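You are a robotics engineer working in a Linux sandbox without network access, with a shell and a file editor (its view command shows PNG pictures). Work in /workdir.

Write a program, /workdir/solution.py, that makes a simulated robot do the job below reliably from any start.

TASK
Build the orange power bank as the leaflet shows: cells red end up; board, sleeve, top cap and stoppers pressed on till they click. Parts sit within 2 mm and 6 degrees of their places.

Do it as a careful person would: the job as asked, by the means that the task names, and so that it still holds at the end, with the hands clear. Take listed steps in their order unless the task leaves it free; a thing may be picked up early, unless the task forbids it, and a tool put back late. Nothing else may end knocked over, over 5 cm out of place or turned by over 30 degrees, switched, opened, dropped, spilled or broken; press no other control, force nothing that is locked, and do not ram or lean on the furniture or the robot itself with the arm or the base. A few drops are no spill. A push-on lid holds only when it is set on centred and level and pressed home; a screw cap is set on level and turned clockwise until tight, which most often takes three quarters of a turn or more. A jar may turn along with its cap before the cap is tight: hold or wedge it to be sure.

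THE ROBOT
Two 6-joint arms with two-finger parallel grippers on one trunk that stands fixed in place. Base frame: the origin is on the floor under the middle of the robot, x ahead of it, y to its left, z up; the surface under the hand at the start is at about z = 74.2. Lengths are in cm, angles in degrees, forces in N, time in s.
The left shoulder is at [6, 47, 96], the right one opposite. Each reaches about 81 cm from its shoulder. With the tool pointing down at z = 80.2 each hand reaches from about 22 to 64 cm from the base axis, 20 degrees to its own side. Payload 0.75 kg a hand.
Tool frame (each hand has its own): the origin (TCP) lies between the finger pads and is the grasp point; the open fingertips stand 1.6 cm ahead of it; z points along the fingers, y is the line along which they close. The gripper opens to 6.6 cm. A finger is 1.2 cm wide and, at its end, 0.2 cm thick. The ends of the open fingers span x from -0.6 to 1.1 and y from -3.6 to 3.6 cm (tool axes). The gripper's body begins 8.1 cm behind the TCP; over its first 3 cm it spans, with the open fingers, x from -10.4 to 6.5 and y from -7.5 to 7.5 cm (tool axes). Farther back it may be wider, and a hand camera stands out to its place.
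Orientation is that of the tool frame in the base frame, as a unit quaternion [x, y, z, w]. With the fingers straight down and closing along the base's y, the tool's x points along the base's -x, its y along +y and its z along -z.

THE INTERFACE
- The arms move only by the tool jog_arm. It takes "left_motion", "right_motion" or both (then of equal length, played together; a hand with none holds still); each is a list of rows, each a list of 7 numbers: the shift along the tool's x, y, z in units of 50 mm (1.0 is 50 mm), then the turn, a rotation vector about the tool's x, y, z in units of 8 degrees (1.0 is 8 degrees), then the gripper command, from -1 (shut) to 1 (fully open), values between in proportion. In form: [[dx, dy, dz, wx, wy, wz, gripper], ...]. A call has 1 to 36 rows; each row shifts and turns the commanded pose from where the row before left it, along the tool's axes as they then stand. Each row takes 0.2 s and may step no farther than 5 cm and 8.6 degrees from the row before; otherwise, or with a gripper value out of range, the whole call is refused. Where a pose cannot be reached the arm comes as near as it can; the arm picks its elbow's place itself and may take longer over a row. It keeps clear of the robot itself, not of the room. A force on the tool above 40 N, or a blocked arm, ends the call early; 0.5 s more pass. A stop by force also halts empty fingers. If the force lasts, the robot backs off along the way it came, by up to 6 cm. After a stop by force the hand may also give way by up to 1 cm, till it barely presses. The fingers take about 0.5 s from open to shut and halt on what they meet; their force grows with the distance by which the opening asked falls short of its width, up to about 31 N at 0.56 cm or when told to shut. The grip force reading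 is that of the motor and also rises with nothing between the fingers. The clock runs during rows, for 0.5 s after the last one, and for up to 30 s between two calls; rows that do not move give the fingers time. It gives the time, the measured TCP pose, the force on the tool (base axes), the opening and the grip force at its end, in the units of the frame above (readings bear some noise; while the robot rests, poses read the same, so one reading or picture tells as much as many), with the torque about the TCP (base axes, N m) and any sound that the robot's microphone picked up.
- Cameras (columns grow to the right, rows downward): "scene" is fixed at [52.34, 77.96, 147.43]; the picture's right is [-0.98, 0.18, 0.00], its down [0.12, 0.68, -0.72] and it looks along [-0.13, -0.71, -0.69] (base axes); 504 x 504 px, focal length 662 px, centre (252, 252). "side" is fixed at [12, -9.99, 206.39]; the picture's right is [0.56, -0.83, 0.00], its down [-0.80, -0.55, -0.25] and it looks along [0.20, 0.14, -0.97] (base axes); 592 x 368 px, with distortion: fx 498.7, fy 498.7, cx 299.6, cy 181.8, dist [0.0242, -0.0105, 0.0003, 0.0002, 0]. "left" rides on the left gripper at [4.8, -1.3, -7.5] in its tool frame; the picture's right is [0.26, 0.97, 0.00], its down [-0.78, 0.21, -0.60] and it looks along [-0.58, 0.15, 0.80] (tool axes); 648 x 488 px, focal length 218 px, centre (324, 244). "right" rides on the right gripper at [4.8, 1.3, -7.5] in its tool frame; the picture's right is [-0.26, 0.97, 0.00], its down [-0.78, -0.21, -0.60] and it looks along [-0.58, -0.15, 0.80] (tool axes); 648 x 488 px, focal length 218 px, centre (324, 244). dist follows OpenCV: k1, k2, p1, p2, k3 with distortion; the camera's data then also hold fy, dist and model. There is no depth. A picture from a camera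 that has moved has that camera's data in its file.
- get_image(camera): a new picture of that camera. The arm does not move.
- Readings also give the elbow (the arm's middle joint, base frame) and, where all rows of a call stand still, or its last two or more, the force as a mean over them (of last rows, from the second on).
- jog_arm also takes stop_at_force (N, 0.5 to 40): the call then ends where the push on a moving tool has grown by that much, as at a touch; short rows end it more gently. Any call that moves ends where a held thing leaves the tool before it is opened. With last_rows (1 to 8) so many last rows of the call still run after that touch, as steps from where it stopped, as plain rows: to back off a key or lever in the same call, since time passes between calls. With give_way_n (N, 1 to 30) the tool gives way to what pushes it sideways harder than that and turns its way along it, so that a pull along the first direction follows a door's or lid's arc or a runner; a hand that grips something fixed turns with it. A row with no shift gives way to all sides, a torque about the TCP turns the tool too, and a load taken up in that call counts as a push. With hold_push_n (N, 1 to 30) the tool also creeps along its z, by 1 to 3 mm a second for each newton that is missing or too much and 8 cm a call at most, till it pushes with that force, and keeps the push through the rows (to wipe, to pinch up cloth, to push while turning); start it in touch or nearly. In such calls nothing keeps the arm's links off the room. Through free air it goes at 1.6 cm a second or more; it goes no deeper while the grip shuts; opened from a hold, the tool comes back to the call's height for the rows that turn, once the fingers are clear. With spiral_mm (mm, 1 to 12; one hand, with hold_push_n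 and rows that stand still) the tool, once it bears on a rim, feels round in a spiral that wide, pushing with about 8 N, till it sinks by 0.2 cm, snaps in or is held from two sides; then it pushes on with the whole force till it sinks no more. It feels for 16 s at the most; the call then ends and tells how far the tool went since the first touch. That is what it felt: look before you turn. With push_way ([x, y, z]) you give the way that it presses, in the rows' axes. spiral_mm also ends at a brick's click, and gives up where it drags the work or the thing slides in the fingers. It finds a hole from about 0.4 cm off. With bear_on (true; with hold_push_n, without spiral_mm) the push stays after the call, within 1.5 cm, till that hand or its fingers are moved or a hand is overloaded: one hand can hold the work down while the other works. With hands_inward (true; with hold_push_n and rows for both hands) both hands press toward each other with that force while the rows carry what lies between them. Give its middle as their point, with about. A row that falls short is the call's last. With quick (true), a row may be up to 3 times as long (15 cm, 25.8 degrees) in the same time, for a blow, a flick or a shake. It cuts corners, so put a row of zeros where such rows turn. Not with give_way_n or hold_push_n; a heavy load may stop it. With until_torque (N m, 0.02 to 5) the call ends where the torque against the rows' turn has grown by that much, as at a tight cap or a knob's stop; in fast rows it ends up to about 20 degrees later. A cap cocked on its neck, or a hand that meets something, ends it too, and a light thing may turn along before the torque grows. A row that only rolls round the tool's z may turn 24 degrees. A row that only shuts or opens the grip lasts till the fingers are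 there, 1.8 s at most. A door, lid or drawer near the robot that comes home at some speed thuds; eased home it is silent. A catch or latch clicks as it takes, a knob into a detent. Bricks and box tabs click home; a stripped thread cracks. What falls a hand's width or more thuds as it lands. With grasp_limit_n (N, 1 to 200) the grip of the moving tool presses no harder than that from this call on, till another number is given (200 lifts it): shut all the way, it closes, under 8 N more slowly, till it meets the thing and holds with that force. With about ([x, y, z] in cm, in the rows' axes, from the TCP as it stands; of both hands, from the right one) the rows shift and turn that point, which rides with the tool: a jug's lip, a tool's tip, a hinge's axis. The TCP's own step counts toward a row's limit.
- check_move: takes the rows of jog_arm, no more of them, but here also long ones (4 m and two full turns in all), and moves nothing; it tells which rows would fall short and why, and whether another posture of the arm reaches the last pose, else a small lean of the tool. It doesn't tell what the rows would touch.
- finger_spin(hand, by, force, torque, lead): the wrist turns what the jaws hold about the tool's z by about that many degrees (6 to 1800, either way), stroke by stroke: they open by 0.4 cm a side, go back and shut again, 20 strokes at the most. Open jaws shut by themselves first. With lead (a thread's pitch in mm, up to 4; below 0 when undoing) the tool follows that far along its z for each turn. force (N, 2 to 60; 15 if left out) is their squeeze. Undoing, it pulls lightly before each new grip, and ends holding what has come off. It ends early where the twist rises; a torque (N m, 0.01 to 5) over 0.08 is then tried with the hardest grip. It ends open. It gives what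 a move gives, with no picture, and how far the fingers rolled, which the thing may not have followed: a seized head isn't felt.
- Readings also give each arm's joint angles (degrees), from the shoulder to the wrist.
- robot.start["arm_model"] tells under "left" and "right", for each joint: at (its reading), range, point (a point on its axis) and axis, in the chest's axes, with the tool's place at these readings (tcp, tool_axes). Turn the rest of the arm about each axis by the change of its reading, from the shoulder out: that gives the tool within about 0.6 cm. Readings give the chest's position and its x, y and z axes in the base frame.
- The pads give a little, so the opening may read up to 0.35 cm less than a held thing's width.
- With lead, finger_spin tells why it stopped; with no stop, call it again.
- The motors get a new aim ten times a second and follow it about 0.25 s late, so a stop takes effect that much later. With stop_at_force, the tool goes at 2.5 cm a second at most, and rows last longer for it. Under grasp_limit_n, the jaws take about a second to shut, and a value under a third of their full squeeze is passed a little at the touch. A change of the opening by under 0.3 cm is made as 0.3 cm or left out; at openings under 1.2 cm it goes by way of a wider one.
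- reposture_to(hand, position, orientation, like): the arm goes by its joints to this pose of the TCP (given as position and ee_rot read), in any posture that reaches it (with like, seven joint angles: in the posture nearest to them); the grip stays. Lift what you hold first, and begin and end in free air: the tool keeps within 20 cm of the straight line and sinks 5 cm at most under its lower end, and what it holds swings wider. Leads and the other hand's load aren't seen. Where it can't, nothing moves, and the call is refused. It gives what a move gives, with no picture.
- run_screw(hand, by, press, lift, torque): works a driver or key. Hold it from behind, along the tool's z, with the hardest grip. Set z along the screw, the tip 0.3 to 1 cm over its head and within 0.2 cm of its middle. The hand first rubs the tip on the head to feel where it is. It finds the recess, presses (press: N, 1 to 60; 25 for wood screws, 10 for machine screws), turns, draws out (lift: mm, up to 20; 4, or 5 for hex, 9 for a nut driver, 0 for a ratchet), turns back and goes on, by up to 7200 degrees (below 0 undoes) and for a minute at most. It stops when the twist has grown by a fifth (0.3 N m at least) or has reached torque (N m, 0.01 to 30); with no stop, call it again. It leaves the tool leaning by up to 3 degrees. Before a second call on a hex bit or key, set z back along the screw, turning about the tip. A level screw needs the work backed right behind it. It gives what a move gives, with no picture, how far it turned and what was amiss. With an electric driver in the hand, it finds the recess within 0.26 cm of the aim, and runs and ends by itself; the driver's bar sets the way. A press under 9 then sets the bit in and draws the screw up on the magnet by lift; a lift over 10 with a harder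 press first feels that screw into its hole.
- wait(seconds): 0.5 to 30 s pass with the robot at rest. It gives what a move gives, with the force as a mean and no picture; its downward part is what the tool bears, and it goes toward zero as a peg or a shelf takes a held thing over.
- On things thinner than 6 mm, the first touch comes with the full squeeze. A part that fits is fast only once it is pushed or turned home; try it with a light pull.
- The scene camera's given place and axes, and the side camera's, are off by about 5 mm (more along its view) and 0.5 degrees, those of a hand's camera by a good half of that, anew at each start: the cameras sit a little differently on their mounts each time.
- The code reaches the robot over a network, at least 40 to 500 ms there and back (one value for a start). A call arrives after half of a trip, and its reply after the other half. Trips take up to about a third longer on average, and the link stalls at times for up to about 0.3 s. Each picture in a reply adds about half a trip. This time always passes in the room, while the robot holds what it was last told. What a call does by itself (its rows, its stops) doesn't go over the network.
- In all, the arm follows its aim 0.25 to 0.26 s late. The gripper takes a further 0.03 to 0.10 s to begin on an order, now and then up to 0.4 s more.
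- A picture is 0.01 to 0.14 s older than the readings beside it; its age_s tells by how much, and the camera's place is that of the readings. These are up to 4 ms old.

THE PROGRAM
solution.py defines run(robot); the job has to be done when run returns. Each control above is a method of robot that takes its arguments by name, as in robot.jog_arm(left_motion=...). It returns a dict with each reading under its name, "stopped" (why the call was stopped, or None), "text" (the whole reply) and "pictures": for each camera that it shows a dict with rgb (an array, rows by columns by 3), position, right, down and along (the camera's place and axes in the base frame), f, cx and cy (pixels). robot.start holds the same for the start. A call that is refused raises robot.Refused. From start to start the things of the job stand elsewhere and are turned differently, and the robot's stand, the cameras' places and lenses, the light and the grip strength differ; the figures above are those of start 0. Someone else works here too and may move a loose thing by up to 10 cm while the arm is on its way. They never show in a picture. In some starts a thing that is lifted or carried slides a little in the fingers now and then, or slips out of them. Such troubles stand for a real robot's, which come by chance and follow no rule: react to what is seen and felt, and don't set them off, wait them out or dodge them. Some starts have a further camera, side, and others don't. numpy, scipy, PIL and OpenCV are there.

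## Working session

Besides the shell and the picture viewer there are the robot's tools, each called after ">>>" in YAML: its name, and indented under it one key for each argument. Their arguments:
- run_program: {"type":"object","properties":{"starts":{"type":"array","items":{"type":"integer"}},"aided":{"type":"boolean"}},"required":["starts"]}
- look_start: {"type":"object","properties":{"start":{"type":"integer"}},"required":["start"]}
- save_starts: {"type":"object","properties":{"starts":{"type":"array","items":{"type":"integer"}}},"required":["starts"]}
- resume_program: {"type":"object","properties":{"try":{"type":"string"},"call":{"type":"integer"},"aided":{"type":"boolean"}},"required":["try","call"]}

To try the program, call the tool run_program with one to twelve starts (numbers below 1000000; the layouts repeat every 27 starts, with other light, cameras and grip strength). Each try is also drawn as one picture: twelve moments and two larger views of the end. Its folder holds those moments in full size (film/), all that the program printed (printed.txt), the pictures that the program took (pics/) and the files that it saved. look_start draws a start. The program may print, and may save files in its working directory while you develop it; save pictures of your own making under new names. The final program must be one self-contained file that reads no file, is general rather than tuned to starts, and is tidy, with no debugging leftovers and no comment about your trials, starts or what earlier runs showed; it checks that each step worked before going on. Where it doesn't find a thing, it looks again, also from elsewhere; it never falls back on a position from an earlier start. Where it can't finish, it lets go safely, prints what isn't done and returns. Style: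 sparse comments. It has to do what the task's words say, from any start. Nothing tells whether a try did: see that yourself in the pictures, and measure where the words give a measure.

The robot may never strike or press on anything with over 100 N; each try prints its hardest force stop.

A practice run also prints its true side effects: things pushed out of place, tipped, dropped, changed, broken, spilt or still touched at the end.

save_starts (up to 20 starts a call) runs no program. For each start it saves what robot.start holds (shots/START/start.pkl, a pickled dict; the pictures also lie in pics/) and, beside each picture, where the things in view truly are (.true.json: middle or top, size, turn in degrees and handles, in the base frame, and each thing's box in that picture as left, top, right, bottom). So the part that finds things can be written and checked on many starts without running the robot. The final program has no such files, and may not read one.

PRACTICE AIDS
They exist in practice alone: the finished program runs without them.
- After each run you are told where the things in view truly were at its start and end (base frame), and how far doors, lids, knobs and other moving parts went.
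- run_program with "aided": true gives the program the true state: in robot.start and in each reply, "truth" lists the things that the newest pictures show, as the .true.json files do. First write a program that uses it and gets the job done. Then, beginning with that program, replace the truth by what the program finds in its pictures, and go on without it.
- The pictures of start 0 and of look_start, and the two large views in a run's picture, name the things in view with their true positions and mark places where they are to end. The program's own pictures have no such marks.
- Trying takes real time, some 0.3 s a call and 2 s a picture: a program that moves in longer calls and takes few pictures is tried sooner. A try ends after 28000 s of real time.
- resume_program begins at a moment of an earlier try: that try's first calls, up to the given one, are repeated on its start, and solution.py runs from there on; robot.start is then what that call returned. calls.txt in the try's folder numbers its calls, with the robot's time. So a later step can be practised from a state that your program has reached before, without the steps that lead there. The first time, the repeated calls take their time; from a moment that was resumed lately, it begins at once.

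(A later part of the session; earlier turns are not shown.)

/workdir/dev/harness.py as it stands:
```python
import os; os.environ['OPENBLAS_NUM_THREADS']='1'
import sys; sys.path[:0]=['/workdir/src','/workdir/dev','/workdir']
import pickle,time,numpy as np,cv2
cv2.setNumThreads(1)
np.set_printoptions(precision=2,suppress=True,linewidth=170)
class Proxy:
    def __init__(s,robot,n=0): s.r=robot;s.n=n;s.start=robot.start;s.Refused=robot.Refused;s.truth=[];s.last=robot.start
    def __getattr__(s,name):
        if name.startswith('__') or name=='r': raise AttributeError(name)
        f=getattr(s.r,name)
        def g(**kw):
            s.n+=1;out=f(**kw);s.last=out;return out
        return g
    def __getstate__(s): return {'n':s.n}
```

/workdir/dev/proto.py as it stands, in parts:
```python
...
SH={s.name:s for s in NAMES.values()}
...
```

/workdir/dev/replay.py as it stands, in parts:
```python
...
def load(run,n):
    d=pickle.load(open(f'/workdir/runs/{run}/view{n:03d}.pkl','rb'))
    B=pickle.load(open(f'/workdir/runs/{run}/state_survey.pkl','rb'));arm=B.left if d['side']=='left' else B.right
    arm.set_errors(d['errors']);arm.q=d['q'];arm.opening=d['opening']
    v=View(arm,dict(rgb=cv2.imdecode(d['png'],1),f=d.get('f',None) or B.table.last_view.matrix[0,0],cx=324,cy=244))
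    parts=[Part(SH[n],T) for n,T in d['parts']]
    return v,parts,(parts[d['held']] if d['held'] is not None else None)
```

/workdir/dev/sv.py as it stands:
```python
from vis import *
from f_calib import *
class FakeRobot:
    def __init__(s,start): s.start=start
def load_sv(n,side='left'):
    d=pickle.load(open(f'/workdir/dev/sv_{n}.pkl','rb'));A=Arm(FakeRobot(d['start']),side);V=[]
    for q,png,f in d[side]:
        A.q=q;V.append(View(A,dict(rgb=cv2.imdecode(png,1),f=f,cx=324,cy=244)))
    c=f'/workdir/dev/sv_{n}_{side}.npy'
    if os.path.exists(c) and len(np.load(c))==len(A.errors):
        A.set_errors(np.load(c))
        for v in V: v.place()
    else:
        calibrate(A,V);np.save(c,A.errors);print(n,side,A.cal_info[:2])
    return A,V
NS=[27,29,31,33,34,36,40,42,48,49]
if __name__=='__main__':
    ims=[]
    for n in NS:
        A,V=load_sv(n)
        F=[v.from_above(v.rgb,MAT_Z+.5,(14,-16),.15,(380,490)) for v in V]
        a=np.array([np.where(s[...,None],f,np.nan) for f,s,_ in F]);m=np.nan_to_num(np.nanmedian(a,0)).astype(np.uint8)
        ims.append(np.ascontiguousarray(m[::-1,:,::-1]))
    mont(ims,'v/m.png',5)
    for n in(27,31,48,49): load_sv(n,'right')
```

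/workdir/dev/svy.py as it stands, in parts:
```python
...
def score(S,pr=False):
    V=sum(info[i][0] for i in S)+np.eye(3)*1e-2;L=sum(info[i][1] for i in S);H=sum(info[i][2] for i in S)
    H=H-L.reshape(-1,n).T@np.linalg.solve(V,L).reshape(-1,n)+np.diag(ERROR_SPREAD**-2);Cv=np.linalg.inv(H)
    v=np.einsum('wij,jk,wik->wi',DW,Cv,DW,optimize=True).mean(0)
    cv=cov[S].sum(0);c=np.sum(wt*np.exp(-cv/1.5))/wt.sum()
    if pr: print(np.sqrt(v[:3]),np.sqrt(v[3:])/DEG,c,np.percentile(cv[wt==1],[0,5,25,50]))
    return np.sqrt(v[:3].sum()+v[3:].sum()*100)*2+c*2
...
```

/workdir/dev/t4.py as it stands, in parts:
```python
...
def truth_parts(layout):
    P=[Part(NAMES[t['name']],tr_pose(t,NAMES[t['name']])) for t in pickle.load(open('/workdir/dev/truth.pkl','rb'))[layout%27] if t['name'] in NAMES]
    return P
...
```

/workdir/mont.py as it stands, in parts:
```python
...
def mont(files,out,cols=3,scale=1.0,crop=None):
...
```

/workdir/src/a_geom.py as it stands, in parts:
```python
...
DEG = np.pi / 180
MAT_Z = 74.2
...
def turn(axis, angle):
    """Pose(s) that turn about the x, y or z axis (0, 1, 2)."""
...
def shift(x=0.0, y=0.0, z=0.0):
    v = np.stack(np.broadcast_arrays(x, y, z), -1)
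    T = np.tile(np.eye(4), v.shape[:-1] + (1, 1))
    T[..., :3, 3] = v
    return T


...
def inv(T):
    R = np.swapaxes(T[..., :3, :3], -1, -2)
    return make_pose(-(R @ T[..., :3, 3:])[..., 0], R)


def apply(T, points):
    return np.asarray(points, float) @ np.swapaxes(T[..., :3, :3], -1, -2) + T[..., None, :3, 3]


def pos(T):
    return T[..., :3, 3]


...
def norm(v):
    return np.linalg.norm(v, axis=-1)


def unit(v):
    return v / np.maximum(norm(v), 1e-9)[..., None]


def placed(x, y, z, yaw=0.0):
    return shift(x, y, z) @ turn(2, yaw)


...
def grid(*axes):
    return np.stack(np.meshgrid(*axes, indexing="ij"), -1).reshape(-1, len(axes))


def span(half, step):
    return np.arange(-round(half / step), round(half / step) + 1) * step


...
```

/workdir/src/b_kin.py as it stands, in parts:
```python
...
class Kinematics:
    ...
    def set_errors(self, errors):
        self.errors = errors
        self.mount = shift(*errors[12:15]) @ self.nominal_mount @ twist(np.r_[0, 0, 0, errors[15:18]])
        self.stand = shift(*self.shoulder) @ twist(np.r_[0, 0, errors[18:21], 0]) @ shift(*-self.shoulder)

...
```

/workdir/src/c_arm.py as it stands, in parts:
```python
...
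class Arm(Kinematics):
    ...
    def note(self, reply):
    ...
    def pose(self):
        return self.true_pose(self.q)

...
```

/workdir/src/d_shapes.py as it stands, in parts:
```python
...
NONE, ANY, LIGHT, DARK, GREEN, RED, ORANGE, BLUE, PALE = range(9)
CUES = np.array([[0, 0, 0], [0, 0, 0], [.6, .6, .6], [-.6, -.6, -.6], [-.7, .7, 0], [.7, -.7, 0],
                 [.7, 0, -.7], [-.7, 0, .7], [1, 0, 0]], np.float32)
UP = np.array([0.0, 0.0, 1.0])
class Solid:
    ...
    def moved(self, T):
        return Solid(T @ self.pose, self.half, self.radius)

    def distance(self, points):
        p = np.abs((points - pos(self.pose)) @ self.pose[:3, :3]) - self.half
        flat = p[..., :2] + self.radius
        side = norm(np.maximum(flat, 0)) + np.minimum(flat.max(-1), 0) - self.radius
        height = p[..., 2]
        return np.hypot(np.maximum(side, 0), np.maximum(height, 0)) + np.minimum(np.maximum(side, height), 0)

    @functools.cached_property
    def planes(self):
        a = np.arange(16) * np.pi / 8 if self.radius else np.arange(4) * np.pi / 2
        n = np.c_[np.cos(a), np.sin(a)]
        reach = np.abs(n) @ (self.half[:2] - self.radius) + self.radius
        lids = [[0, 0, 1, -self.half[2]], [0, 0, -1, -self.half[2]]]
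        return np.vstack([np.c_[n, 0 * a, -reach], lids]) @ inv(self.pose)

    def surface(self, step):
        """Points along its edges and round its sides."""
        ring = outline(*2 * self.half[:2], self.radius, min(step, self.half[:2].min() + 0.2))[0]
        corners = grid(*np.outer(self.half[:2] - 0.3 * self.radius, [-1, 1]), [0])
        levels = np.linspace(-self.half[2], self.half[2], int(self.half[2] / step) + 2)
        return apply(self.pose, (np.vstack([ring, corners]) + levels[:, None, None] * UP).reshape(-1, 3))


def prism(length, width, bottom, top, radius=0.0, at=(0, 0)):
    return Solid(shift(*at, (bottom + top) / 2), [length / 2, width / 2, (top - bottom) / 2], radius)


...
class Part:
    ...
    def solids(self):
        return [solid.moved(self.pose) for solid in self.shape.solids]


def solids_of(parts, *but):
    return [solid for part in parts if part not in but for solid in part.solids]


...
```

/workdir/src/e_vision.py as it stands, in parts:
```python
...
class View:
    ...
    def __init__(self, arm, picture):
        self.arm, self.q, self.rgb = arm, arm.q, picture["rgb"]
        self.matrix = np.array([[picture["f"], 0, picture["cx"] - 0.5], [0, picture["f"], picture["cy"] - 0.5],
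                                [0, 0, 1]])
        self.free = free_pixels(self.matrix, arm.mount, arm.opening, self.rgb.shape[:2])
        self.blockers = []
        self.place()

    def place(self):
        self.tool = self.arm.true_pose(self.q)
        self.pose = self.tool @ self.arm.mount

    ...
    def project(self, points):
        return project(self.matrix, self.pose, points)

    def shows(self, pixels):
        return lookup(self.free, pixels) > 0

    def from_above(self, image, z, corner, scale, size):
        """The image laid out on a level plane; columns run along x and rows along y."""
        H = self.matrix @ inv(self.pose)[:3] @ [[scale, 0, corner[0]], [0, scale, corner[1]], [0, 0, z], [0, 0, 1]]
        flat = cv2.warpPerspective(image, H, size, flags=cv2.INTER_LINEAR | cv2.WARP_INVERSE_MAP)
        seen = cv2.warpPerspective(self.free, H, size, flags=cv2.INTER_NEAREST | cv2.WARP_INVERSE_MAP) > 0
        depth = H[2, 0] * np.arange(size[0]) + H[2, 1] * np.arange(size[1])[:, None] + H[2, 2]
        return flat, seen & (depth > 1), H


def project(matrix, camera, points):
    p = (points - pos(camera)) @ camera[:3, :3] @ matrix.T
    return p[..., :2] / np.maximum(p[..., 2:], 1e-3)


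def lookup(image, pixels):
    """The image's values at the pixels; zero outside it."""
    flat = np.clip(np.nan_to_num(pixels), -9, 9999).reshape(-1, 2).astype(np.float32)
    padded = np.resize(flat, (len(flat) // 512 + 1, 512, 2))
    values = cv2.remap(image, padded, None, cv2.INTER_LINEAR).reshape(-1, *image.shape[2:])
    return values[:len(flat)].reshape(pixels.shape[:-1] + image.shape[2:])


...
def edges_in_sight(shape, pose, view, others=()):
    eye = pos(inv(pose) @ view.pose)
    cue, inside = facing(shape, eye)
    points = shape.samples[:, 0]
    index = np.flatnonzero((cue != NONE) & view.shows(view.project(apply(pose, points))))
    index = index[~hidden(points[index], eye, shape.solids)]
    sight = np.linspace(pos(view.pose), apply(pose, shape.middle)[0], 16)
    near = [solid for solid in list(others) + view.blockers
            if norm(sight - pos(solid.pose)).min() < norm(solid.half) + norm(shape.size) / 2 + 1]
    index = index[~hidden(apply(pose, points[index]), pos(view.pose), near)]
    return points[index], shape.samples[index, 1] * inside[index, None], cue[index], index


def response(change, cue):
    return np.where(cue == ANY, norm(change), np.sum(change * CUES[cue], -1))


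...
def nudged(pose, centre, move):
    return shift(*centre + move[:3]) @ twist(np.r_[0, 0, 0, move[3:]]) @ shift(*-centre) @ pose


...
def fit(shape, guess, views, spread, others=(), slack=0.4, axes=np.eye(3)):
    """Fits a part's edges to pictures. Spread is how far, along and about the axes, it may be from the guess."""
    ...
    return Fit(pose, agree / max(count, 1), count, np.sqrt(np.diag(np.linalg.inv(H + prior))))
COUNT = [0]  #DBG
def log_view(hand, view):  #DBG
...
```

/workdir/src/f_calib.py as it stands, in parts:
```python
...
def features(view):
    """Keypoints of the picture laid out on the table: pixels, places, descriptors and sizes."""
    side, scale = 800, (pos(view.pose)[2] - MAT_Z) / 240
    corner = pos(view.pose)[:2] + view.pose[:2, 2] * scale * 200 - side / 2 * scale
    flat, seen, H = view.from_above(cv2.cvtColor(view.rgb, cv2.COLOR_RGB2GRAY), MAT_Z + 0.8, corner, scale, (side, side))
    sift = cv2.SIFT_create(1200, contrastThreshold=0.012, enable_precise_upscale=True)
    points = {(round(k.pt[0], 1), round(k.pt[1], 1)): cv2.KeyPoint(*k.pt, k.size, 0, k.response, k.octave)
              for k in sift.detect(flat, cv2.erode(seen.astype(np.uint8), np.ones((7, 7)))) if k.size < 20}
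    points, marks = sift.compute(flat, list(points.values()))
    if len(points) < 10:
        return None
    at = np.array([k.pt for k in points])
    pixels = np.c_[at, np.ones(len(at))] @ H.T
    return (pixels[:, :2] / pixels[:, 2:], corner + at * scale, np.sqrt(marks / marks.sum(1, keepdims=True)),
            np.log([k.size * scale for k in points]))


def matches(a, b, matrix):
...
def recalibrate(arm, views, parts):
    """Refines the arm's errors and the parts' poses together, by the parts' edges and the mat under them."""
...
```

View /workdir/v/m.png

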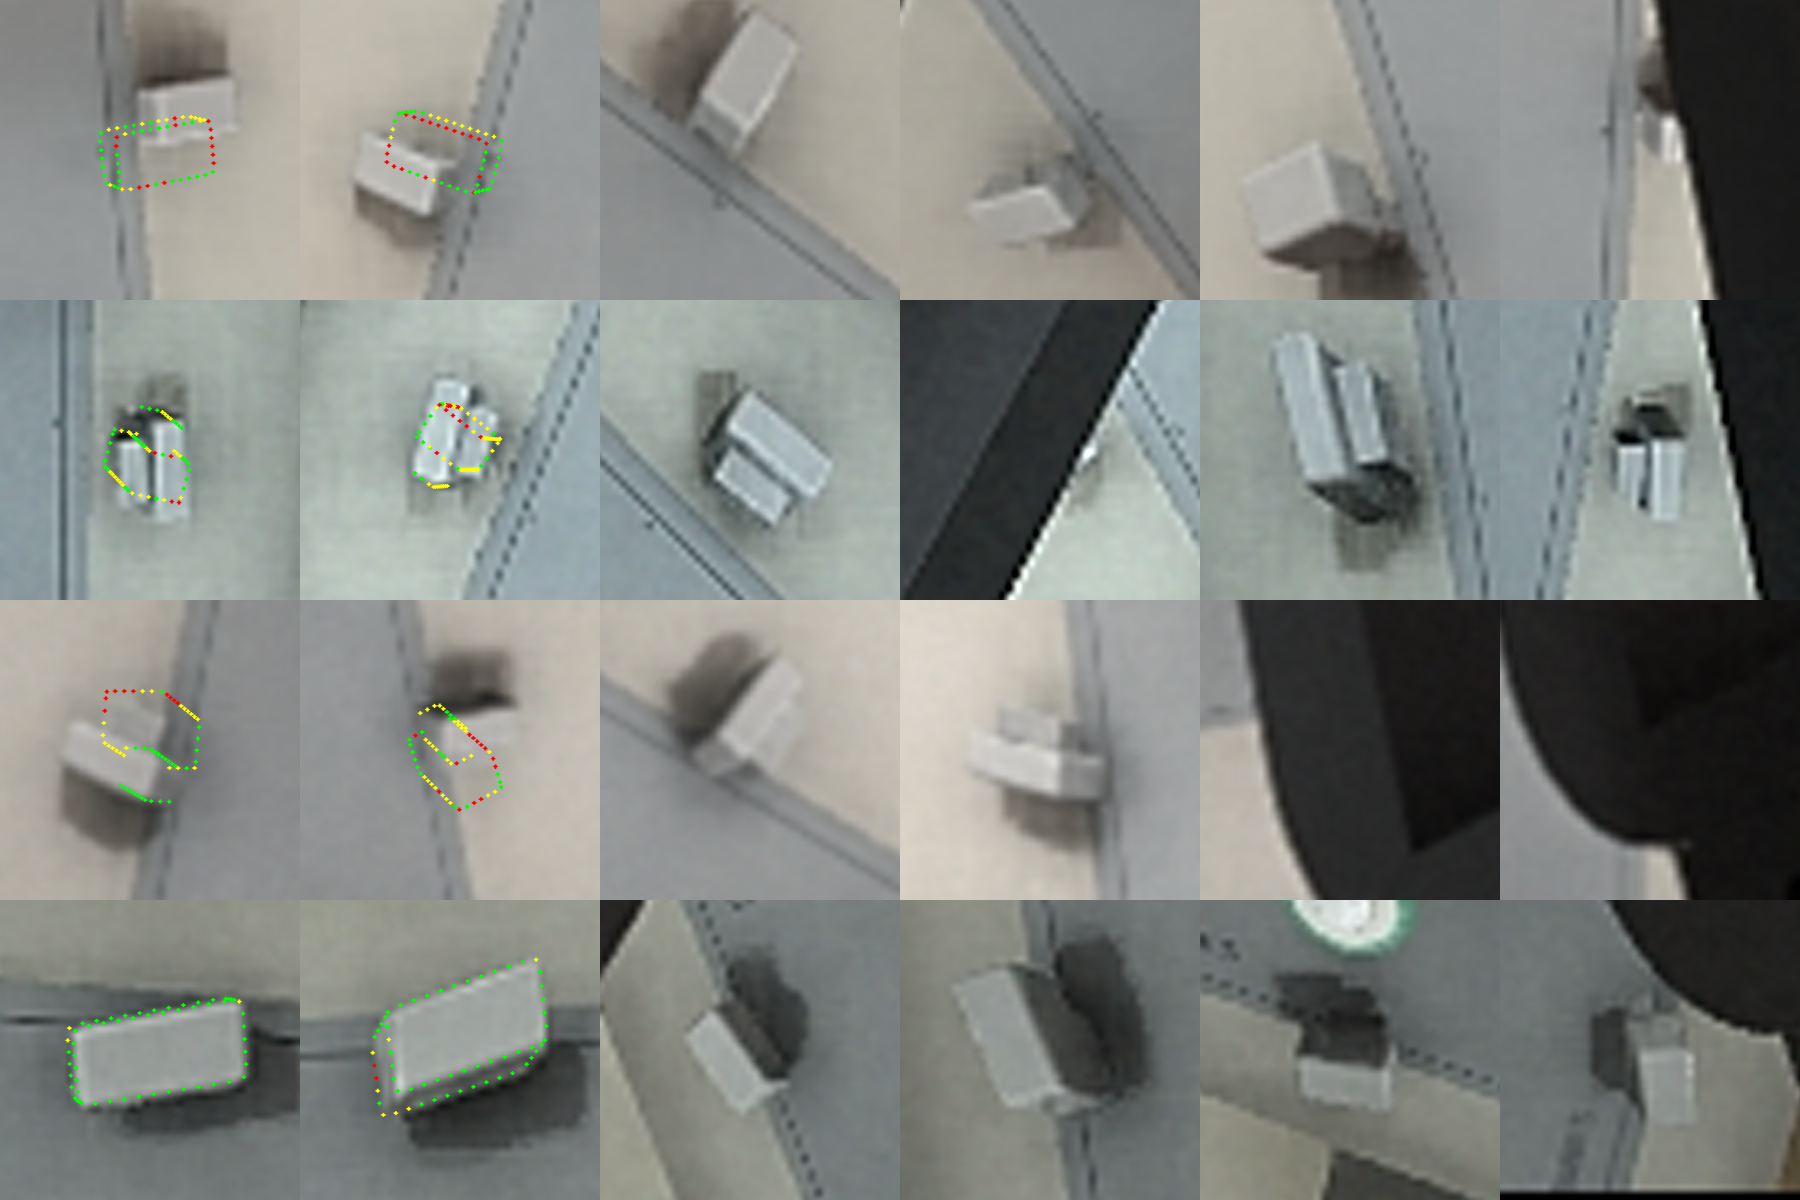

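```bash
cd /workdir; python3 - <<'E'
def sub(f,a,b,n=1):
    s=open(f).read();assert a in s,(f,a);open(f,'w').write(s.replace(a,b) if n==0 else s.replace(a,b,n))
sub('src/e_vision.py','''        self.blockers = []
        self.place()
''','''        self.slopes = {}
        self.place()
''')
sub('src/e_vision.py','''    def from_above(self, image, z, corner, scale, size):
        """The image laid out on a level plane; columns run along x and rows along y."""
        H = self.matrix @ inv(self.pose)[:3] @ [[scale, 0, corner[0]], [0, scale, corner[1]], [0, 0, z], [0, 0, 1]]
        flat = cv2.warpPerspective(image, H, size, flags=cv2.INTER_LINEAR | cv2.WARP_INVERSE_MAP)
        seen = cv2.warpPerspective(self.free, H, size, flags=cv2.INTER_NEAREST | cv2.WARP_INVERSE_MAP) > 0
        depth = H[2, 0] * np.arange(size[0]) + H[2, 1] * np.arange(size[1])[:, None] + H[2, 2]
        return flat, seen & (depth > 1), H
''','''    def slope(self, blur):
        """How the colours change across two pixels, along the columns and along the rows."""
        if blur not in self.slopes:
            image = cv2.GaussianBlur(self.rgb.astype(np.float32) / 255, (0, 0), blur)
            level = 2 * np.sqrt(cv2.GaussianBlur(image.mean(2), (0, 0), 4) + 0.01)[..., None] / max(blur, 1)
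            self.slopes[blur] = [cv2.Sobel(image, -1, k, 1 - k, ksize=1) / level for k in (1, 0)]
        return self.slopes[blur]

    def without(self, solids):
        """Which pixels show neither the fingers nor any of the solids."""
        free = np.ones_like(self.free)
        for solid in solids:
            points = solid.corners
            points = points[(points - pos(self.pose)) @ self.pose[:3, 2] > 2]
            if len(points):
                cv2.fillConvexPoly(free, cv2.convexHull(self.project(points).round().astype(np.int32)), 0)
        return self.free & cv2.erode(free, np.ones((3, 3)))

    def laid_on(self, plane, scale, size, image, free=None):
        """The image on the xy plane of a pose, where it is seen, and the map back to its pixels."""
        H = (self.matrix @ (inv(self.pose) @ plane)[:3])[:, [0, 1, 3]] * [scale, scale, 1]
        flat, seen = (cv2.warpPerspective(layer, H, size, flags=cv2.INTER_LINEAR | cv2.WARP_INVERSE_MAP)
                      for layer in (image, self.free if free is None else free))
        depth = H[2, 0] * np.arange(size[0]) + H[2, 1] * np.arange(size[1])[:, None] + H[2, 2]
        return flat, (seen > 0) & (depth > 1), H
''')
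sub('src/e_vision.py','''for solid in list(others) + view.blockers
''','''for solid in others
''')
sub('src/f_calib.py','''    flat, seen, H = view.from_above(cv2.cvtColor(view.rgb, cv2.COLOR_RGB2GRAY), MAT_Z + 0.8, corner, scale, (side, side))
''','''    grey = cv2.cvtColor(view.rgb, cv2.COLOR_RGB2GRAY)
    flat, seen, H = view.laid_on(shift(*corner, MAT_Z + 0.8), scale, (side, side), grey)
''')
sub('src/d_shapes.py','''    def surface(self, step):
''','''    @functools.cached_property
    def corners(self):
        a = (np.arange(12) + 0.5) * np.pi / 6
        out = np.c_[np.cos(a), np.sin(a), 0 * a]
        ring = np.sign(out) * (self.half - self.radius) + self.radius * out
        return apply(self.pose, np.vstack([ring - self.half[2] * UP, ring + self.half[2] * UP]))

    def surface(self, step):
''')
sub('src/e_vision.py','''COUNT = [0]  #DBG''','''

def likeness(view, pose, sight, shifts, step):
    """How well the edges in sight match the picture, for each shift of the part."""
    points, along, cue, _ = sight
    if len(points) < 6:
        return np.zeros(len(shifts))
    points = apply(pose, points)
    run = view.project(points + along @ pose[:3, :3].T) - view.project(points)
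    zoom = view.matrix[0, 0] / max((points.mean(0) - pos(view.pose)) @ view.pose[:3, 2], 1)
    pixels = view.project(points + shifts[:, None])
    across, down = (lookup(slope, pixels) for slope in view.slope(min(max(round(0.4 * step * zoom), 0.7), 4)))
    x, y = unit(run).T[..., None].astype(np.float32)
    r = np.maximum(response(across * y - down * x, cue) - 0.5 * norm(across * x + down * y), 0)
    return (r / (r + 0.05) * view.shows(pixels) - 0.3) @ np.minimum(norm(run) / 2.5, 1)


def locate(shape, guesses, shifts, step, views, spread, others=(), axes=np.eye(3), tries=3):
    """Tries every guess at every shift, a step apart, and fits the likeliest ones closely."""
    scores = np.array([sum(likeness(view, guess, edges_in_sight(shape, guess, view, others), shifts, step)
                           for view in views) for guess in guesses])
    starts = [shift(*shifts[scores[k].argmax()]) @ guesses[k] for k in np.argsort(-scores.max(1))[:tries]]
    return max((fit(shape, start, views, spread, others, 1.2 * step, axes) for start in starts), key=merit)
COUNT = [0]  #DBG''')
sub('src/e_vision.py','''    return np.where(cue == ANY, norm(change), np.sum(change * CUES[cue], -1))''','''    return np.where(cue == ANY, norm(change), np.einsum("...k,...k->...", change, CUES[cue]))''')
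sub('src/a_geom.py','''    return np.linalg.norm(v, axis=-1)''','''    return np.sqrt(np.einsum("...k,...k->...", v, v))''')
E
cat > src/i_table.py <<'E'
from h_hand import *  #DEV


# ---------------------------------------------------------------- finding things

CORNER, SCALE, SIZE = np.array([14.0, -22.0]), 0.15, (400, 560)
MAT_SIZE = np.array([35.0, 50.0])


def ramp(value, low, high):
    return np.clip((value - low) / (high - low), 0, 1)


def tint(view, grey, colour):
    """How much each pixel has of a colour, the mat's grey being known."""
    r, g, b = np.moveaxis(cv2.GaussianBlur(view.rgb.astype(np.float32), (0, 0), 0.7) / grey, -1, 0)
    light = (r + g + b) / 3
    r, g, b = (channel / (light + 0.1) for channel in (r, g, b))
    return {"green": lambda: ramp(g - np.maximum(r, b), 0.04, 0.14),
            "orange": lambda: ramp(r - b, 0.4, 0.65) * ramp(g - b, 0.1, 0.2),
            "blue": lambda: ramp(b - g, 0.08, 0.2) * ramp(g - r, 0.55, 0.35),
            "pink": lambda: ramp(r - g, 0.1, 0.2) * ramp(g - b, 0.22, 0.14),
            "dark": lambda: ramp(light, 0.85, 0.5) * ramp(np.abs(r - b), 0.35, 0.2),
            "white": lambda: ramp(light, 1.0, 1.5) * ramp(np.abs(r - b), 0.35, 0.2),
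            "grey": lambda: np.log(light + 0.1)}[colour]()


def chart(views, images, z, solids=()):
    """The mean of the images on a level plane, leaving out what the solids hide."""
    total = weights = 0
    xs, ys = (CORNER[k] + SCALE * np.arange(SIZE[k], dtype=np.float32) for k in (0, 1))
    for view, image in zip(views, images):
        flat, seen, _ = view.laid_on(shift(*CORNER, z), SCALE, SIZE, image, view.without(solids))
        x, y, height = pos(view.pose) - z * UP
        weight = seen * height ** 2 / (height ** 2 + (xs - x) ** 2 + (ys[:, None] - y) ** 2) ** 2 * 400
        weight = weight.reshape(weight.shape + (1,) * (flat.ndim - 2))
        total, weights = total + weight * flat, weights + weight
    return (total / (weights + 0.02)).astype(np.float32)


def peaks(score, count, apart):
    """Places and pixels of the chart's highest peaks."""
    size = int(apart / SCALE) * 2 + 1
    rows, columns = np.nonzero((score == cv2.dilate(score, np.ones((size, size)))) & (score > 0))
    order = np.argsort(-score[rows, columns])[:count]
    return [(CORNER + SCALE * np.array([j, i]), (i, j)) for i, j in zip(rows[order], columns[order])]


def footprints(layer, length, width, count):
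    """Where a rectangle stands out in a chart: score, place and yaw."""
    half = np.hypot(length, width) / 2 + 0.7
    side = span(half, SCALE)
    points = np.stack(np.broadcast_arrays(side, side[:, None], 0), -1)
    yaws = np.arange(0, 180, 6) * DEG if abs(length - width) > 0.1 else np.zeros(1)
    scores = []
    for yaw in yaws:
        block = prism(length, width, -9, 9, 0.3 if len(yaws) > 1 else length / 2).moved(turn(2, yaw))
        inside, near = (block.distance(points) < margin for margin in (0, 0.6))
        kernel = inside / inside.sum() - (near & ~inside) / (near & ~inside).sum()
        scores.append(cv2.filter2D(layer, -1, kernel.astype(np.float32)))
    best, which = np.max(scores, 0), np.argmax(scores, 0)
    return [(best[at], place, yaws[which[at]]) for place, at in peaks(best, count, min(length, width) * 0.8)]


def nearest_views(views, place, count=5):
    seen = [view for view in views if view.shows(view.project(place[None]))[0]]
    return sorted(seen, key=lambda view: norm(pos(view.pose) - place))[:count]
E
cat > dev/d3.py <<'E'
from sv import *
from i_table import *
from proto import SH
ims=[]
for n in NS:
    A,V=load_sv(n);E,P=pickle.load(open(f'dev/gt_{n}.pkl','rb'));A.set_errors(E);[v.place() for v in V];P=[Part(SH[a],T) for a,T in P]
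    t=time.time();c=chart(V,[v.rgb.astype(np.float32) for v in V],MAT_Z);w=c[150:380,110:240].reshape(-1,3);w=w[np.ptp(w,axis=1)<.2*w.mean(1)];grey=np.median(w,0);print(n,grey,time.time()-t)
    if n in(27,42):
        ims.append(c[::-1,:,::-1].astype(np.uint8).copy())
        for col,z in[('green',3.5),('green',1),('orange',5.2),('blue',.5),('pink',1.85),('dark',1),('white',.8)]:
            l=chart(V,[tint(v,grey,col) for v in V],MAT_Z+z);ims.append(cv2.cvtColor((l[::-1]*255).astype(np.uint8),cv2.COLOR_GRAY2BGR))
mont(ims,'v/m.png',8,.6)
E
sed -i 's/v.from_above(v.rgb,MAT_Z+.5,(14,-16),.15,(380,490))/v.laid_on(shift(14,-16,MAT_Z+.5),.15,(380,490),v.rgb)/' dev/sv.py; python3 dev/d3.py
```

```text
27 [121.94 122.1  113.23] 0.10705852508544922
29 [121.82 121.2  117.97] 0.10368204116821289
31 [123.73 126.49 126.48] 0.0937035083770752
33 [124.48 129.2  124.94] 0.09987020492553711
34 [124.66 137.06 140.4 ] 0.09608650207519531
36 [126.78 132.27 131.84] 0.08533716201782227
40 [157.5  166.54 172.26] 0.09027910232543945
42 [135.92 137.59 135.93] 0.09261608123779297
48 [129.39 131.16 131.83] 0.09494709968566895
49 [121.24 123.42 122.31] 0.09534358978271484
```

View /workdir/v/m.png

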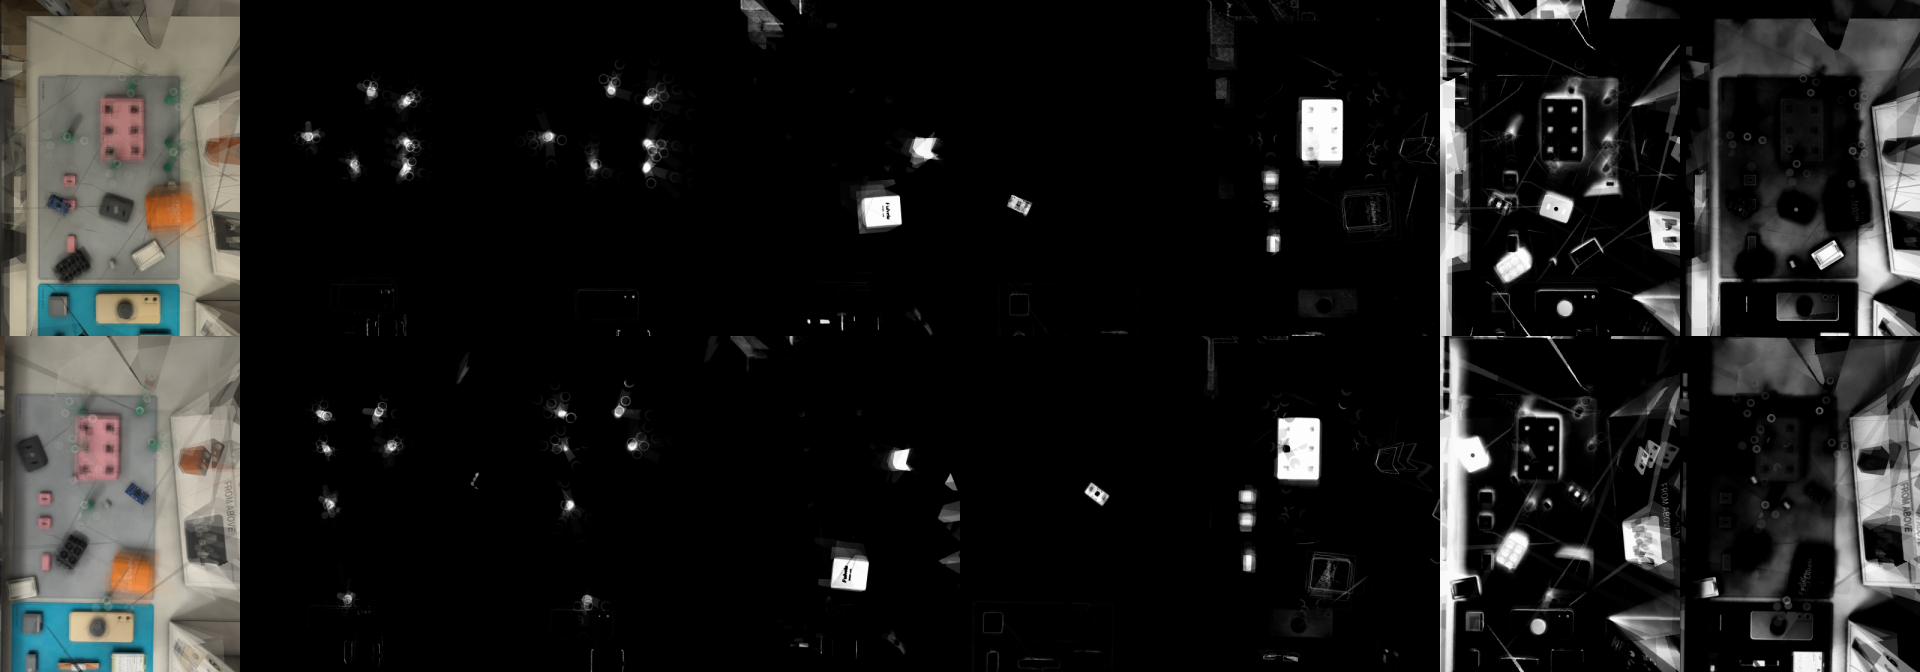

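```bash
cd /workdir; python3 - <<'E'
s=open('src/i_table.py').read()
s=s.replace('''            "white": lambda: ramp(light, 1.0, 1.5) * ramp(np.abs(r - b), 0.35, 0.2),
            "grey": lambda: np.log(light + 0.1)}[colour]()
''','''            "white": lambda: ramp(light, 1.0, 1.5) * ramp(np.abs(r - b), 0.35, 0.2)}[colour]()


def corneredness(view, solids):
    free = cv2.erode(view.without(solids), np.ones((3, 3)))[..., None]
    x, y = (slope * free for slope in view.slope(0.7))
    size = norm(x) + norm(y) + 0.06
    xx, xy, yy = (cv2.GaussianBlur(np.sum(a * b, -1) / size ** 2, (0, 0), 3.5) for a, b in ((x, x), (x, y), (y, y)))
    return np.sqrt(np.maximum(xx + yy - np.hypot(xx - yy, 2 * xy), 0))
''')
s+='''

def find_leaflet(views, mat):
    """The leaflet leans back beyond the mat; its print is sharp on the plane where it stands."""
    greys = [view.rgb.mean(2, dtype=np.float32) for view in views]
    prints = [np.tanh((cv2.GaussianBlur(g, (0, 0), 1.5) - cv2.GaussianBlur(g, (0, 0), 5)) / 10) for g in greys]
    best, width = (-np.inf,), 40
    for beyond, yaw in itertools.product(np.arange(1, 15, 0.7), np.arange(-9, 10, 3) * DEG):
        foot = placed(*mat + [MAT_SIZE[0] / 2 + beyond, 0], MAT_Z, yaw) @ turn(1, LEAFLET_LEAN)
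        plane = foot @ shift(y=-32) @ turn(1, np.pi / 2) @ turn(2, np.pi / 2)
        flats = np.array([flat * seen for flat, seen, _ in
                          (view.laid_on(plane, 0.4, (180, 45), image) for view, image in zip(views, prints))])
        sharp = np.convolve((flats.sum(0) ** 2 - (flats ** 2).sum(0)).sum(0), np.ones(int(width / 0.4)), "valid")
        best = max(best, (sharp.max(), sharp.argmax() * 0.4 - 32, foot), key=lambda entry: entry[0])
    return prism(4, width + 4, 0, 28, at=(2, best[1] + width / 2)).moved(best[2])


LEAFLET_LEAN = 20 * DEG
UPRIGHT, ON_FACE, ON_END, ON_HEAD = np.eye(4), turn(0, np.pi / 2), turn(1, np.pi / 2), turn(0, np.pi)
# Per shape: how many there are, how they may lie, and at what share of their height they show best.
KIT = {SLEEVE: (1, [ON_FACE, UPRIGHT, ON_END], 1.0), CELL: (6, [UPRIGHT, ON_FACE], 0.55),
       CARRIER: (1, [UPRIGHT], 1.0), CAP: (1, [UPRIGHT], 1.0), FRAME: (1, [UPRIGHT], 0.7),
       BOARD: (1, [UPRIGHT], 0.3), STOPPER: (2, [UPRIGHT, ON_FACE, ON_HEAD], 0.6)}
ROBOT = [prism(30, 140, 60, 76.5, at=(-0.5, 0))] + [prism(16, 16, 70, 104, 8, at=(6, y)) for y in (47, -47)]


def lying(shape, lie, place, yaw, floor=MAT_Z):
    height = np.abs(lie[2, :3]) @ shape.size
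    return placed(*place, floor + height / 2, yaw) @ lie @ shift(*-shape.middle)


def variants(shape, pose, yaws, tilts=(0,)):
    """The pose turned about the part's middle, and tipped either way."""
    centre = apply(pose, shape.middle)[0]
    tips = [a * axis for a in tilts for axis in (pose[:3, 0], pose[:3, 1])[:1 + (a != 0)]]
    return [nudged(nudged(pose, centre, np.r_[0, 0, 0, tip * DEG]), centre, np.r_[0, 0, 0, 0, 0, yaw * DEG])
            for yaw in yaws for tip in tips]


def top_end_up(pose, views):
    """The lying sleeve's pose with the right end as its top: the lettering is nearer to that end."""
    spots = grid(span(2.4, 0.1), [2.6 * np.sign(pose[2, 1])], 4.35 + span(2.2, 0.1))
    side = 0
    for view in views:
        pixels = view.project(apply(pose, spots))
        if view.shows(pixels).mean() > 0.9:
            colour = lookup(view.rgb, pixels).astype(float)
            pale = colour[:, 2] / (colour[:, 0] + 1)
            side += ramp(pale - np.median(pale), 0.08, 0.25) * view.shows(pixels) @ (spots[:, 2] - 4.35)
    return pose if side >= 0 else pose @ shift(z=8.7) @ turn(1, np.pi)


class Table:
    """What is known of the parts and of the things round them."""

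    def __init__(self):
        self.parts, self.foams, self.room = [], [], list(ROBOT)
        self.grey = self.mat = None

    def solids(self, *but):
        return solids_of(self.parts, *but) + self.foams + self.room

    def of(self, shape):
        return [part for part in self.parts if part.shape is shape]

    def built(self):
        return [part for part in self.parts if part.seat is not None]

    @property
    def carrier(self):
        return self.of(CARRIER)[0]

    def move_stack(self, pose):
        move = pose @ inv(self.carrier.pose)
        for part in self.built():
            part.pose = move @ part.pose

    def find_room(self, views):
        """Finds the mat, the leaflet, and the place of the other job beside them."""
        colours = chart(views, [view.rgb.astype(np.float32) for view in views], MAT_Z)
        middle = colours[150:380, 110:240].reshape(-1, 3)
        self.grey = np.median(middle[np.ptp(middle, axis=1) < 0.2 * middle.mean(1)], 0)
        r, g, b = np.moveaxis(colours / self.grey, -1, 0)
        matlike = (np.abs(r - b) < 0.04) & (np.abs(r - g) < 0.04) & (np.abs(g - 1) < 0.3)
        self.mat = peaks(cv2.blur(matlike.astype(np.float32), tuple((MAT_SIZE / SCALE).astype(int))), 1, 5)[0][0]
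        far, right = self.mat + MAT_SIZE * [0.5, -0.5]
        other_leaflet = prism(4, 45, 0, 28, at=(2, -25.5)).moved(shift(far + 1, right, MAT_Z) @ turn(1, LEAFLET_LEAN))
        other_job = prism(MAT_SIZE[0], 40, MAT_Z, MAT_Z + 2.2, at=(self.mat[0], right - 22.5))
        self.room = ROBOT + [find_leaflet(views, self.mat), other_leaflet, other_job]

    def find_foams(self, views):
        images = [tint(view, self.grey, "pink") for view in views]
        self.foams = []
        for height, least in ((1.85, 40), (0.8, 2)):
            pink = chart(views, images, MAT_Z + height, solids_of(self.parts) + self.foams) > 0.5
            pink = cv2.morphologyEx(pink.astype(np.uint8), cv2.MORPH_OPEN, np.ones((5, 5)))
            for contour in cv2.findContours(pink, cv2.RETR_EXTERNAL, cv2.CHAIN_APPROX_SIMPLE)[0]:
                middle, size, yaw = cv2.minAreaRect(contour)
                place, size = CORNER + SCALE * np.array(middle), SCALE * (np.array(size) + 1)
                if size.prod() > least and (np.abs(place - self.mat) < MAT_SIZE / 2).all():
                    self.foams.append(prism(*size, 0, height).moved(placed(*place, MAT_Z, yaw * DEG)))

    def in_bounds(self, place):
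        near_mat = (np.abs(place - self.mat) < MAT_SIZE / 2 + [9, 11]).all()
        return near_mat and min(solid.distance(np.r_[place, MAT_Z + 0.5]) for solid in self.room[:-1]) > 1

    def hints(self, shape, views, count):
        """Places where a part of this shape may be, the likeliest first, each with poses to try there."""
        _, lies, share = KIT[shape]
        if shape is STOPPER:
            solids = solids_of(self.parts) + self.foams
            layer = chart(views, [corneredness(view, solids) for view in views], MAT_Z + 0.7, solids)
            places = [place for place, _ in peaks(cv2.GaussianBlur(layer, (0, 0), 2), 80, 1.5) if self.in_bounds(place)]
            places.sort(key=lambda place: place[1] < self.mat[1] - MAT_SIZE[1] / 2 - 1)
            return [[lying(shape, lie, place, yaw * DEG) for lie in lies
                     for yaw in range(0, 360 if lie is ON_FACE else 180, 15)] for place in places[:count]]
        images, found = [tint(view, self.grey, shape.colour) for view in views], []
        for lie in lies:
            size = np.abs(lie[:3, :3]) @ shape.size
            layer = chart(views, images, MAT_Z + share * size[2], solids_of(self.parts))
            for score, place, yaw in footprints(layer, *size[:2], count + 4):
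                pose = lying(shape, lie, place, yaw)
                if shape is CELL:
                    poses = [pose, pose @ shift(z=6.5) @ turn(1, np.pi)]
                else:
                    poses = variants(shape, pose, (-4, 0, 4), (0, -9, 9, -18, 18) if shape is BOARD else (0,))
                if score > 0.15 and self.in_bounds(place):
                    found.append((score, poses))
        return [poses for _, poses in sorted(found, key=lambda entry: -entry[0])[:count]]

    def examine(self, shape, poses, views):
        """The best match for a part near one of the poses."""
        heights = (-0.2, 0, 0.2, 0.45, 0.7) if shape is BOARD else (-0.2, 0)
        near = nearest_views(views, apply(poses[0], shape.middle)[0])
        shifts = grid(span(0.6, 0.15), span(0.6, 0.15), heights)
        tilt = 0.1 if shape in (BOARD, STOPPER) else 0.04
        spread = [0.3, 0.3, 0.15, tilt, tilt, 0.1]
        result = locate(shape, poses, shifts, 0.15, near, spread, self.solids())
        if shape is SLEEVE and abs(result.pose[2, 1]) > 0.7:
            return result._replace(pose=top_end_up(result.pose, near))
        return result

    def find(self, shape, views):
        """Adds the missing parts of this shape. Returns the doubtful matches."""
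        wanted = KIT[shape][0] - len(self.of(shape))
        results = []
        for poses in self.hints(shape, views, wanted + 6) if wanted else []:
            results.append(self.examine(shape, poses, views))
            note("     hint", shape.name, apply(results[-1].pose, shape.middle)[0], results[-1].pose[2, :3], "%.2f %d" % results[-1][1:3])  #DBG
            if sum(result.support > 0.7 and result.count > 60 for result in results) >= wanted + (shape is CELL):
                break
        doubtful = []
        for result in sorted(results, key=lambda result: -result.support):
            part = Part(shape, result.pose)
            if any(solid.distance(pos(part.middle)) < 0.1 for solid in solids_of(self.parts)):
                continue
            if result.support > 0.55 and result.count > 40 and len(self.of(shape)) < KIT[shape][0]:
                self.parts.append(part)
            else:
                doubtful.append(part)
        return doubtful
'''
open('src/i_table.py','w').write(s)
E
cat > dev/d4.py <<'E'
from sv import *
from i_table import *
import i_table
from t4 import truth_parts
log=[];i_table.note=lambda *a:log.append(' '.join(map(str,a)))
def detect(n,side='left'):
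    A,V=load_sv(n,side);tb=Table();t=[time.time()];log.clear()
    tb.find_room(V);t.append(time.time())
    for s in (SLEEVE,CELL,CARRIER,CAP,FRAME): tb.find(s,V)
    t.append(time.time());recalibrate(A,V,tb.parts);tb.find(BOARD,V);tb.find_foams(V);t.append(time.time());tb.find(STOPPER,V);t.append(time.time())
    return A,V,tb,np.diff(t)
if __name__=='__main__':
  ims=[]
  for n in list(map(int,sys.argv[1:])) or NS:
    A,V,tb,t=detect(n);T=truth_parts(n);pickle.dump((A.errors,tb.mat,tb.grey,tb.room,tb.foams,[(p.shape.name,p.pose) for p in tb.parts]),open(f'dev/det_{n}.pkl','wb'))
    M=[(p,min([q for q in tb.parts if q.shape is p.shape] or tb.parts,key=lambda q:norm(pos(q.middle)-pos(p.middle)))) for p in T]
    d=np.array([pos(q.middle)-pos(p.middle) for p,q in M]);d0=np.median(d,0);bad=[]
    for (p,q),e in zip(M,d-d0):
        a=np.arccos(np.clip(p.pose[:3,2]@q.pose[:3,2],-1,1))/DEG;b=np.arccos(min(abs(p.pose[:3,0]@q.pose[:3,0]),1))/DEG*(p.shape is not CELL)
        if norm(e)>.4 or max(a,b)>5 or q.shape is not p.shape: bad.append((p.shape.name,e,int(a),int(b)))
    print(n,len(tb.parts),'mat',tb.mat,'leaflet',pos(tb.room[3].pose),'t',t,'off',d0,'foams',len(tb.foams),bad)
    if len(sys.argv)>1: print('\n'.join(log))
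    else: print('   ',' '.join(l.split()[1][:2]+l.split()[-2][1:] for l in log))
    c=chart(V,[v.rgb.astype(np.float32) for v in V],MAT_Z+.5).astype(np.uint8)[...,::-1].copy()
    for s in tb.solids()+[prism(*MAT_SIZE,0,1,at=tb.mat)]:
        cv2.polylines(c,[cv2.convexHull(((s.corners[:,:2]-CORNER)/SCALE).astype(np.int32))],True,(0,255,255),1)
    ims.append(c[::-1].copy())
  mont(ims,'v/m.png',5,.95)
E
python3 dev/d4.py
```

```text
27 12 mat [41.  17.9] leaflet [71.11 17.8  86.67] t [0.47 4.56 1.8  1.63] off [ 0.43 -0.1   0.05] foams 4 [('board', array([-0.09,  0.06,  0.02]), 10, 8), ('cap', array([-0.48, 11.1 ,  2.7 ]), 0, 19)]
    sl.93 ce.80 ce.82 ce.78 ce.73 ce.12 ce.18 ce.79 ce.80 ce.18 ce.15 ce.13 ce.10 ca.89 ca.31 ca.31 fr.73 bo.76 st.41 st.85 st.78
29 11 mat [44.9 22.1] leaflet [75.75 10.17 86.67] t [0.43 5.08 1.54 1.94] off [-0.53 -0.85  0.05] foams 4 [('carrier', array([-6.99,  0.29, -0.65]), 4, 28), ('cell', array([ 0.42, -0.11,  0.15]), 178, 0), ('sleeve', array([-0.41, -0.11, -0.04]), 1, 1), ('cap', array([-2.43,  6.74,  2.7 ]), 0, 21)]
    sl.92 ce.62 ce.24 ce.85 ce.81 ce.28 ce.79 ce.14 ce.79 ce.22 ce.65 ce.13 ce.15 ca.17 ca.32 ca.13 ca.29 ca.33 ca.23 ca.23 ca.00 fr.66 fr.19 bo.80 st.37 st.85 st.46 st.82
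31 6 mat [41.45 18.95] leaflet [74.56 14.51 86.67] t [0.44 5.43 1.35 3.43] off [0.49 1.44 0.05] foams 4 [('carrier', array([-9.98,  4.5 , -0.66]), 4, 40), ('cell', array([-14.98,   1.66,   0.  ]), 0, 0), ('cell', array([-12.88,   8.96,   0.  ]), 0, 0), ('cell', array([ 6.41, -1.47,  0.  ]), 0, 0), ('cell', array([ 0.02, -0.44,  0.  ]), 0, 0), ('cell', array([ 0.1 , -0.52,  0.  ]), 0, 0), ('frame', array([ 3.2 ,  1.91, -0.3 ]), 8, 9), ('board', array([0.45, 0.  , 0.02]), 0, 1), ('sleeve', array([-12.25, -12.5 ,  -1.78]), 90, 9), ('cap', array([ 0.  , -9.52,  2.7 ]), 0, 46), ('stopper', array([ 0.62,  0.  , -0.06]), 4, 3), ('stopper', array([-15.18,  -6.7 ,   0.04]), 16, 65)]
    sl.14 sl.16 sl.16 sl.12 ce.67 ce.42 ce.67 ce.46 ce.68 ce.48 ce.07 ce.12 ce.16 ce.04 ce.20 ce.11 ca.37 ca.13 ca.07 ca.10 ca.28 ca.35 ca.29 fr.48 fr.06 fr.38 fr.11 bo.79 st.50 st.82 st.60 st.40 st.41 st.59 st.37 st.52
33 12 mat [44.9  18.05] leaflet [76.01 15.17 86.67] t [0.45 4.73 1.83 1.66] off [-0.47 -0.01  0.05] foams 4 [('cap', array([-3.14, -7.62,  2.71]), 0, 0), ('stopper', array([-0.18, -0.08, -0.1 ]), 7, 7)]
    sl.89 ce.67 ce.76 ce.70 ce.61 ce.72 ce.68 ce.14 ce.07 ce.11 ce.16 ce.15 ce.09 ca.86 ca.24 ca.23 ca.42 ca.25 fr.75 bo.77 st.72 st.37 st.72
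34 13 mat [40.4 18.2] leaflet [69.85  6.27 86.67] t [0.44 4.67 1.85 3.42] off [-0.1   0.03  0.04] foams 4 [('stopper', array([0.25, 0.04, 0.01]), 87, 11)]
    sl.92 ce.69 ce.81 ce.79 ce.74 ce.12 ce.74 ce.78 ce.16 ce.15 ce.15 ce.11 ce.12 ca.25 ca.22 ca.91 ca.92 fr.75 bo.83 st.69 st.80 st.52 st.59 st.38 st.47 st.46 st.34
36 12 mat [39.8  18.05] leaflet [68.07 12.41 86.67] t [0.42 4.25 1.63 2.59] off [-0.7  -0.03  0.05] foams 4 [('carrier', array([-0.71,  9.08,  2.  ]), 0, 0), ('cap', array([0.  , 0.01, 0.04]), 5, 0), ('stopper', array([ 0.07,  0.1 , -0.21]), 6, 6)]
    sl.88 ce.75 ce.79 ce.70 ce.75 ce.80 ce.16 ce.17 ce.71 ce.17 ce.14 ce.04 ce.11 ca.26 ca.47 ca.91 fr.87 bo.82 st.50 st.83 st.50 st.42 st.55 st.76
40 12 mat [40.1  17.75] leaflet [68.7  23.42 86.67] t [0.44 4.4  1.8  1.26] off [-0.38 -0.41  0.05] foams 4 [('cap', array([6.84, 0.66, 2.7 ]), 0, 79)]
    sl.88 ce.80 ce.75 ce.70 ce.69 ce.16 ce.63 ce.16 ce.71 ce.16 ce.15 ce.10 ce.14 ca.91 ca.23 ca.00 fr.72 bo.71 st.86 st.82
42 10 mat [35.75 22.25] leaflet [64.72 19.76 86.67] t [0.43 5.35 1.55 3.41] off [-0.53 -0.87  0.04] foams 4 [('carrier', array([ 4.21, 11.95,  2.  ]), 0, 51), ('cell', array([-5.09, 23.45,  0.  ]), 0, 0), ('frame', array([17.43, -6.83, -0.15]), 0, 77), ('sleeve', array([-0.46, -0.08, -0.04]), 1, 1), ('cap', array([ 15.63, -40.03,  -0.05]), 0, 25)]
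    sl.89 ce.69 ce.71 ce.65 ce.79 ce.78 ce.54 ce.23 ce.11 ce.11 ce.13 ce.10 ce.09 ca.23 ca.13 ca.15 ca.16 ca.09 ca.21 ca.19 ca.33 ca.32 ca.32 ca.22 ca.63 fr.33 fr.00 fr.07 bo.82 st.61 st.55 st.65 st.60 st.55 st.85 st.47 st.81
48 13 mat [40.7 17.9] leaflet [73.41 14.75 86.67] t [0.44 4.87 1.73 2.92] off [0.39 0.59 0.04] foams 4 [('cell', array([-0.43,  0.07,  0.01]), 0, 0), ('cell', array([-0.41, -0.27,  0.01]), 0, 0), ('cap', array([ 18.93, -36.06,  -0.04]), 0, 0), ('stopper', array([ 0.44,  0.36, -0.12]), 173, 4), ('stopper', array([0.16, 1.03, 0.02]), 90, 76)]
    sl.89 ce.64 ce.74 ce.68 ce.70 ce.62 ce.66 ce.19 ce.18 ce.10 ce.21 ce.13 ca.87 ca.21 ca.33 ca.77 ca.00 ca.30 fr.66 fr.25 fr.12 fr.14 fr.21 fr.14 bo.77 st.59 st.68 st.33 st.38 st.49 st.50 st.26 st.40
49 12 mat [50.6  18.05] leaflet [75.89 23.92 86.67] t [0.41 4.6  1.58 2.26] off [-0.17  1.03  0.04] foams 4 [('cell', array([-0.33,  0.27,  0.01]), 0, 0), ('cell', array([-0.61, -0.11,  0.01]), 0, 0), ('cell', array([-0.46,  0.2 ,  0.01]), 0, 0), ('sleeve', array([ 1.67, -9.47, -2.04]), 90, 78), ('cap', array([ 16.97, -37.9 ,  -0.04]), 0, 54), ('stopper', array([ 0.06,  0.29, -0.09]), 4, 5), ('stopper', array([ 0.41, -0.18, -0.08]), 1, 1)]
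    sl.24 sl.12 sl.11 sl.19 sl.18 ce.70 ce.20 ce.76 ce.70 ce.69 ce.70 ce.12 ce.70 ce.15 ce.13 ce.12 ce.20 ca.85 ca.25 ca.83 fr.76 bo.78 st.39 st.31 st.72 st.44 st.73
```

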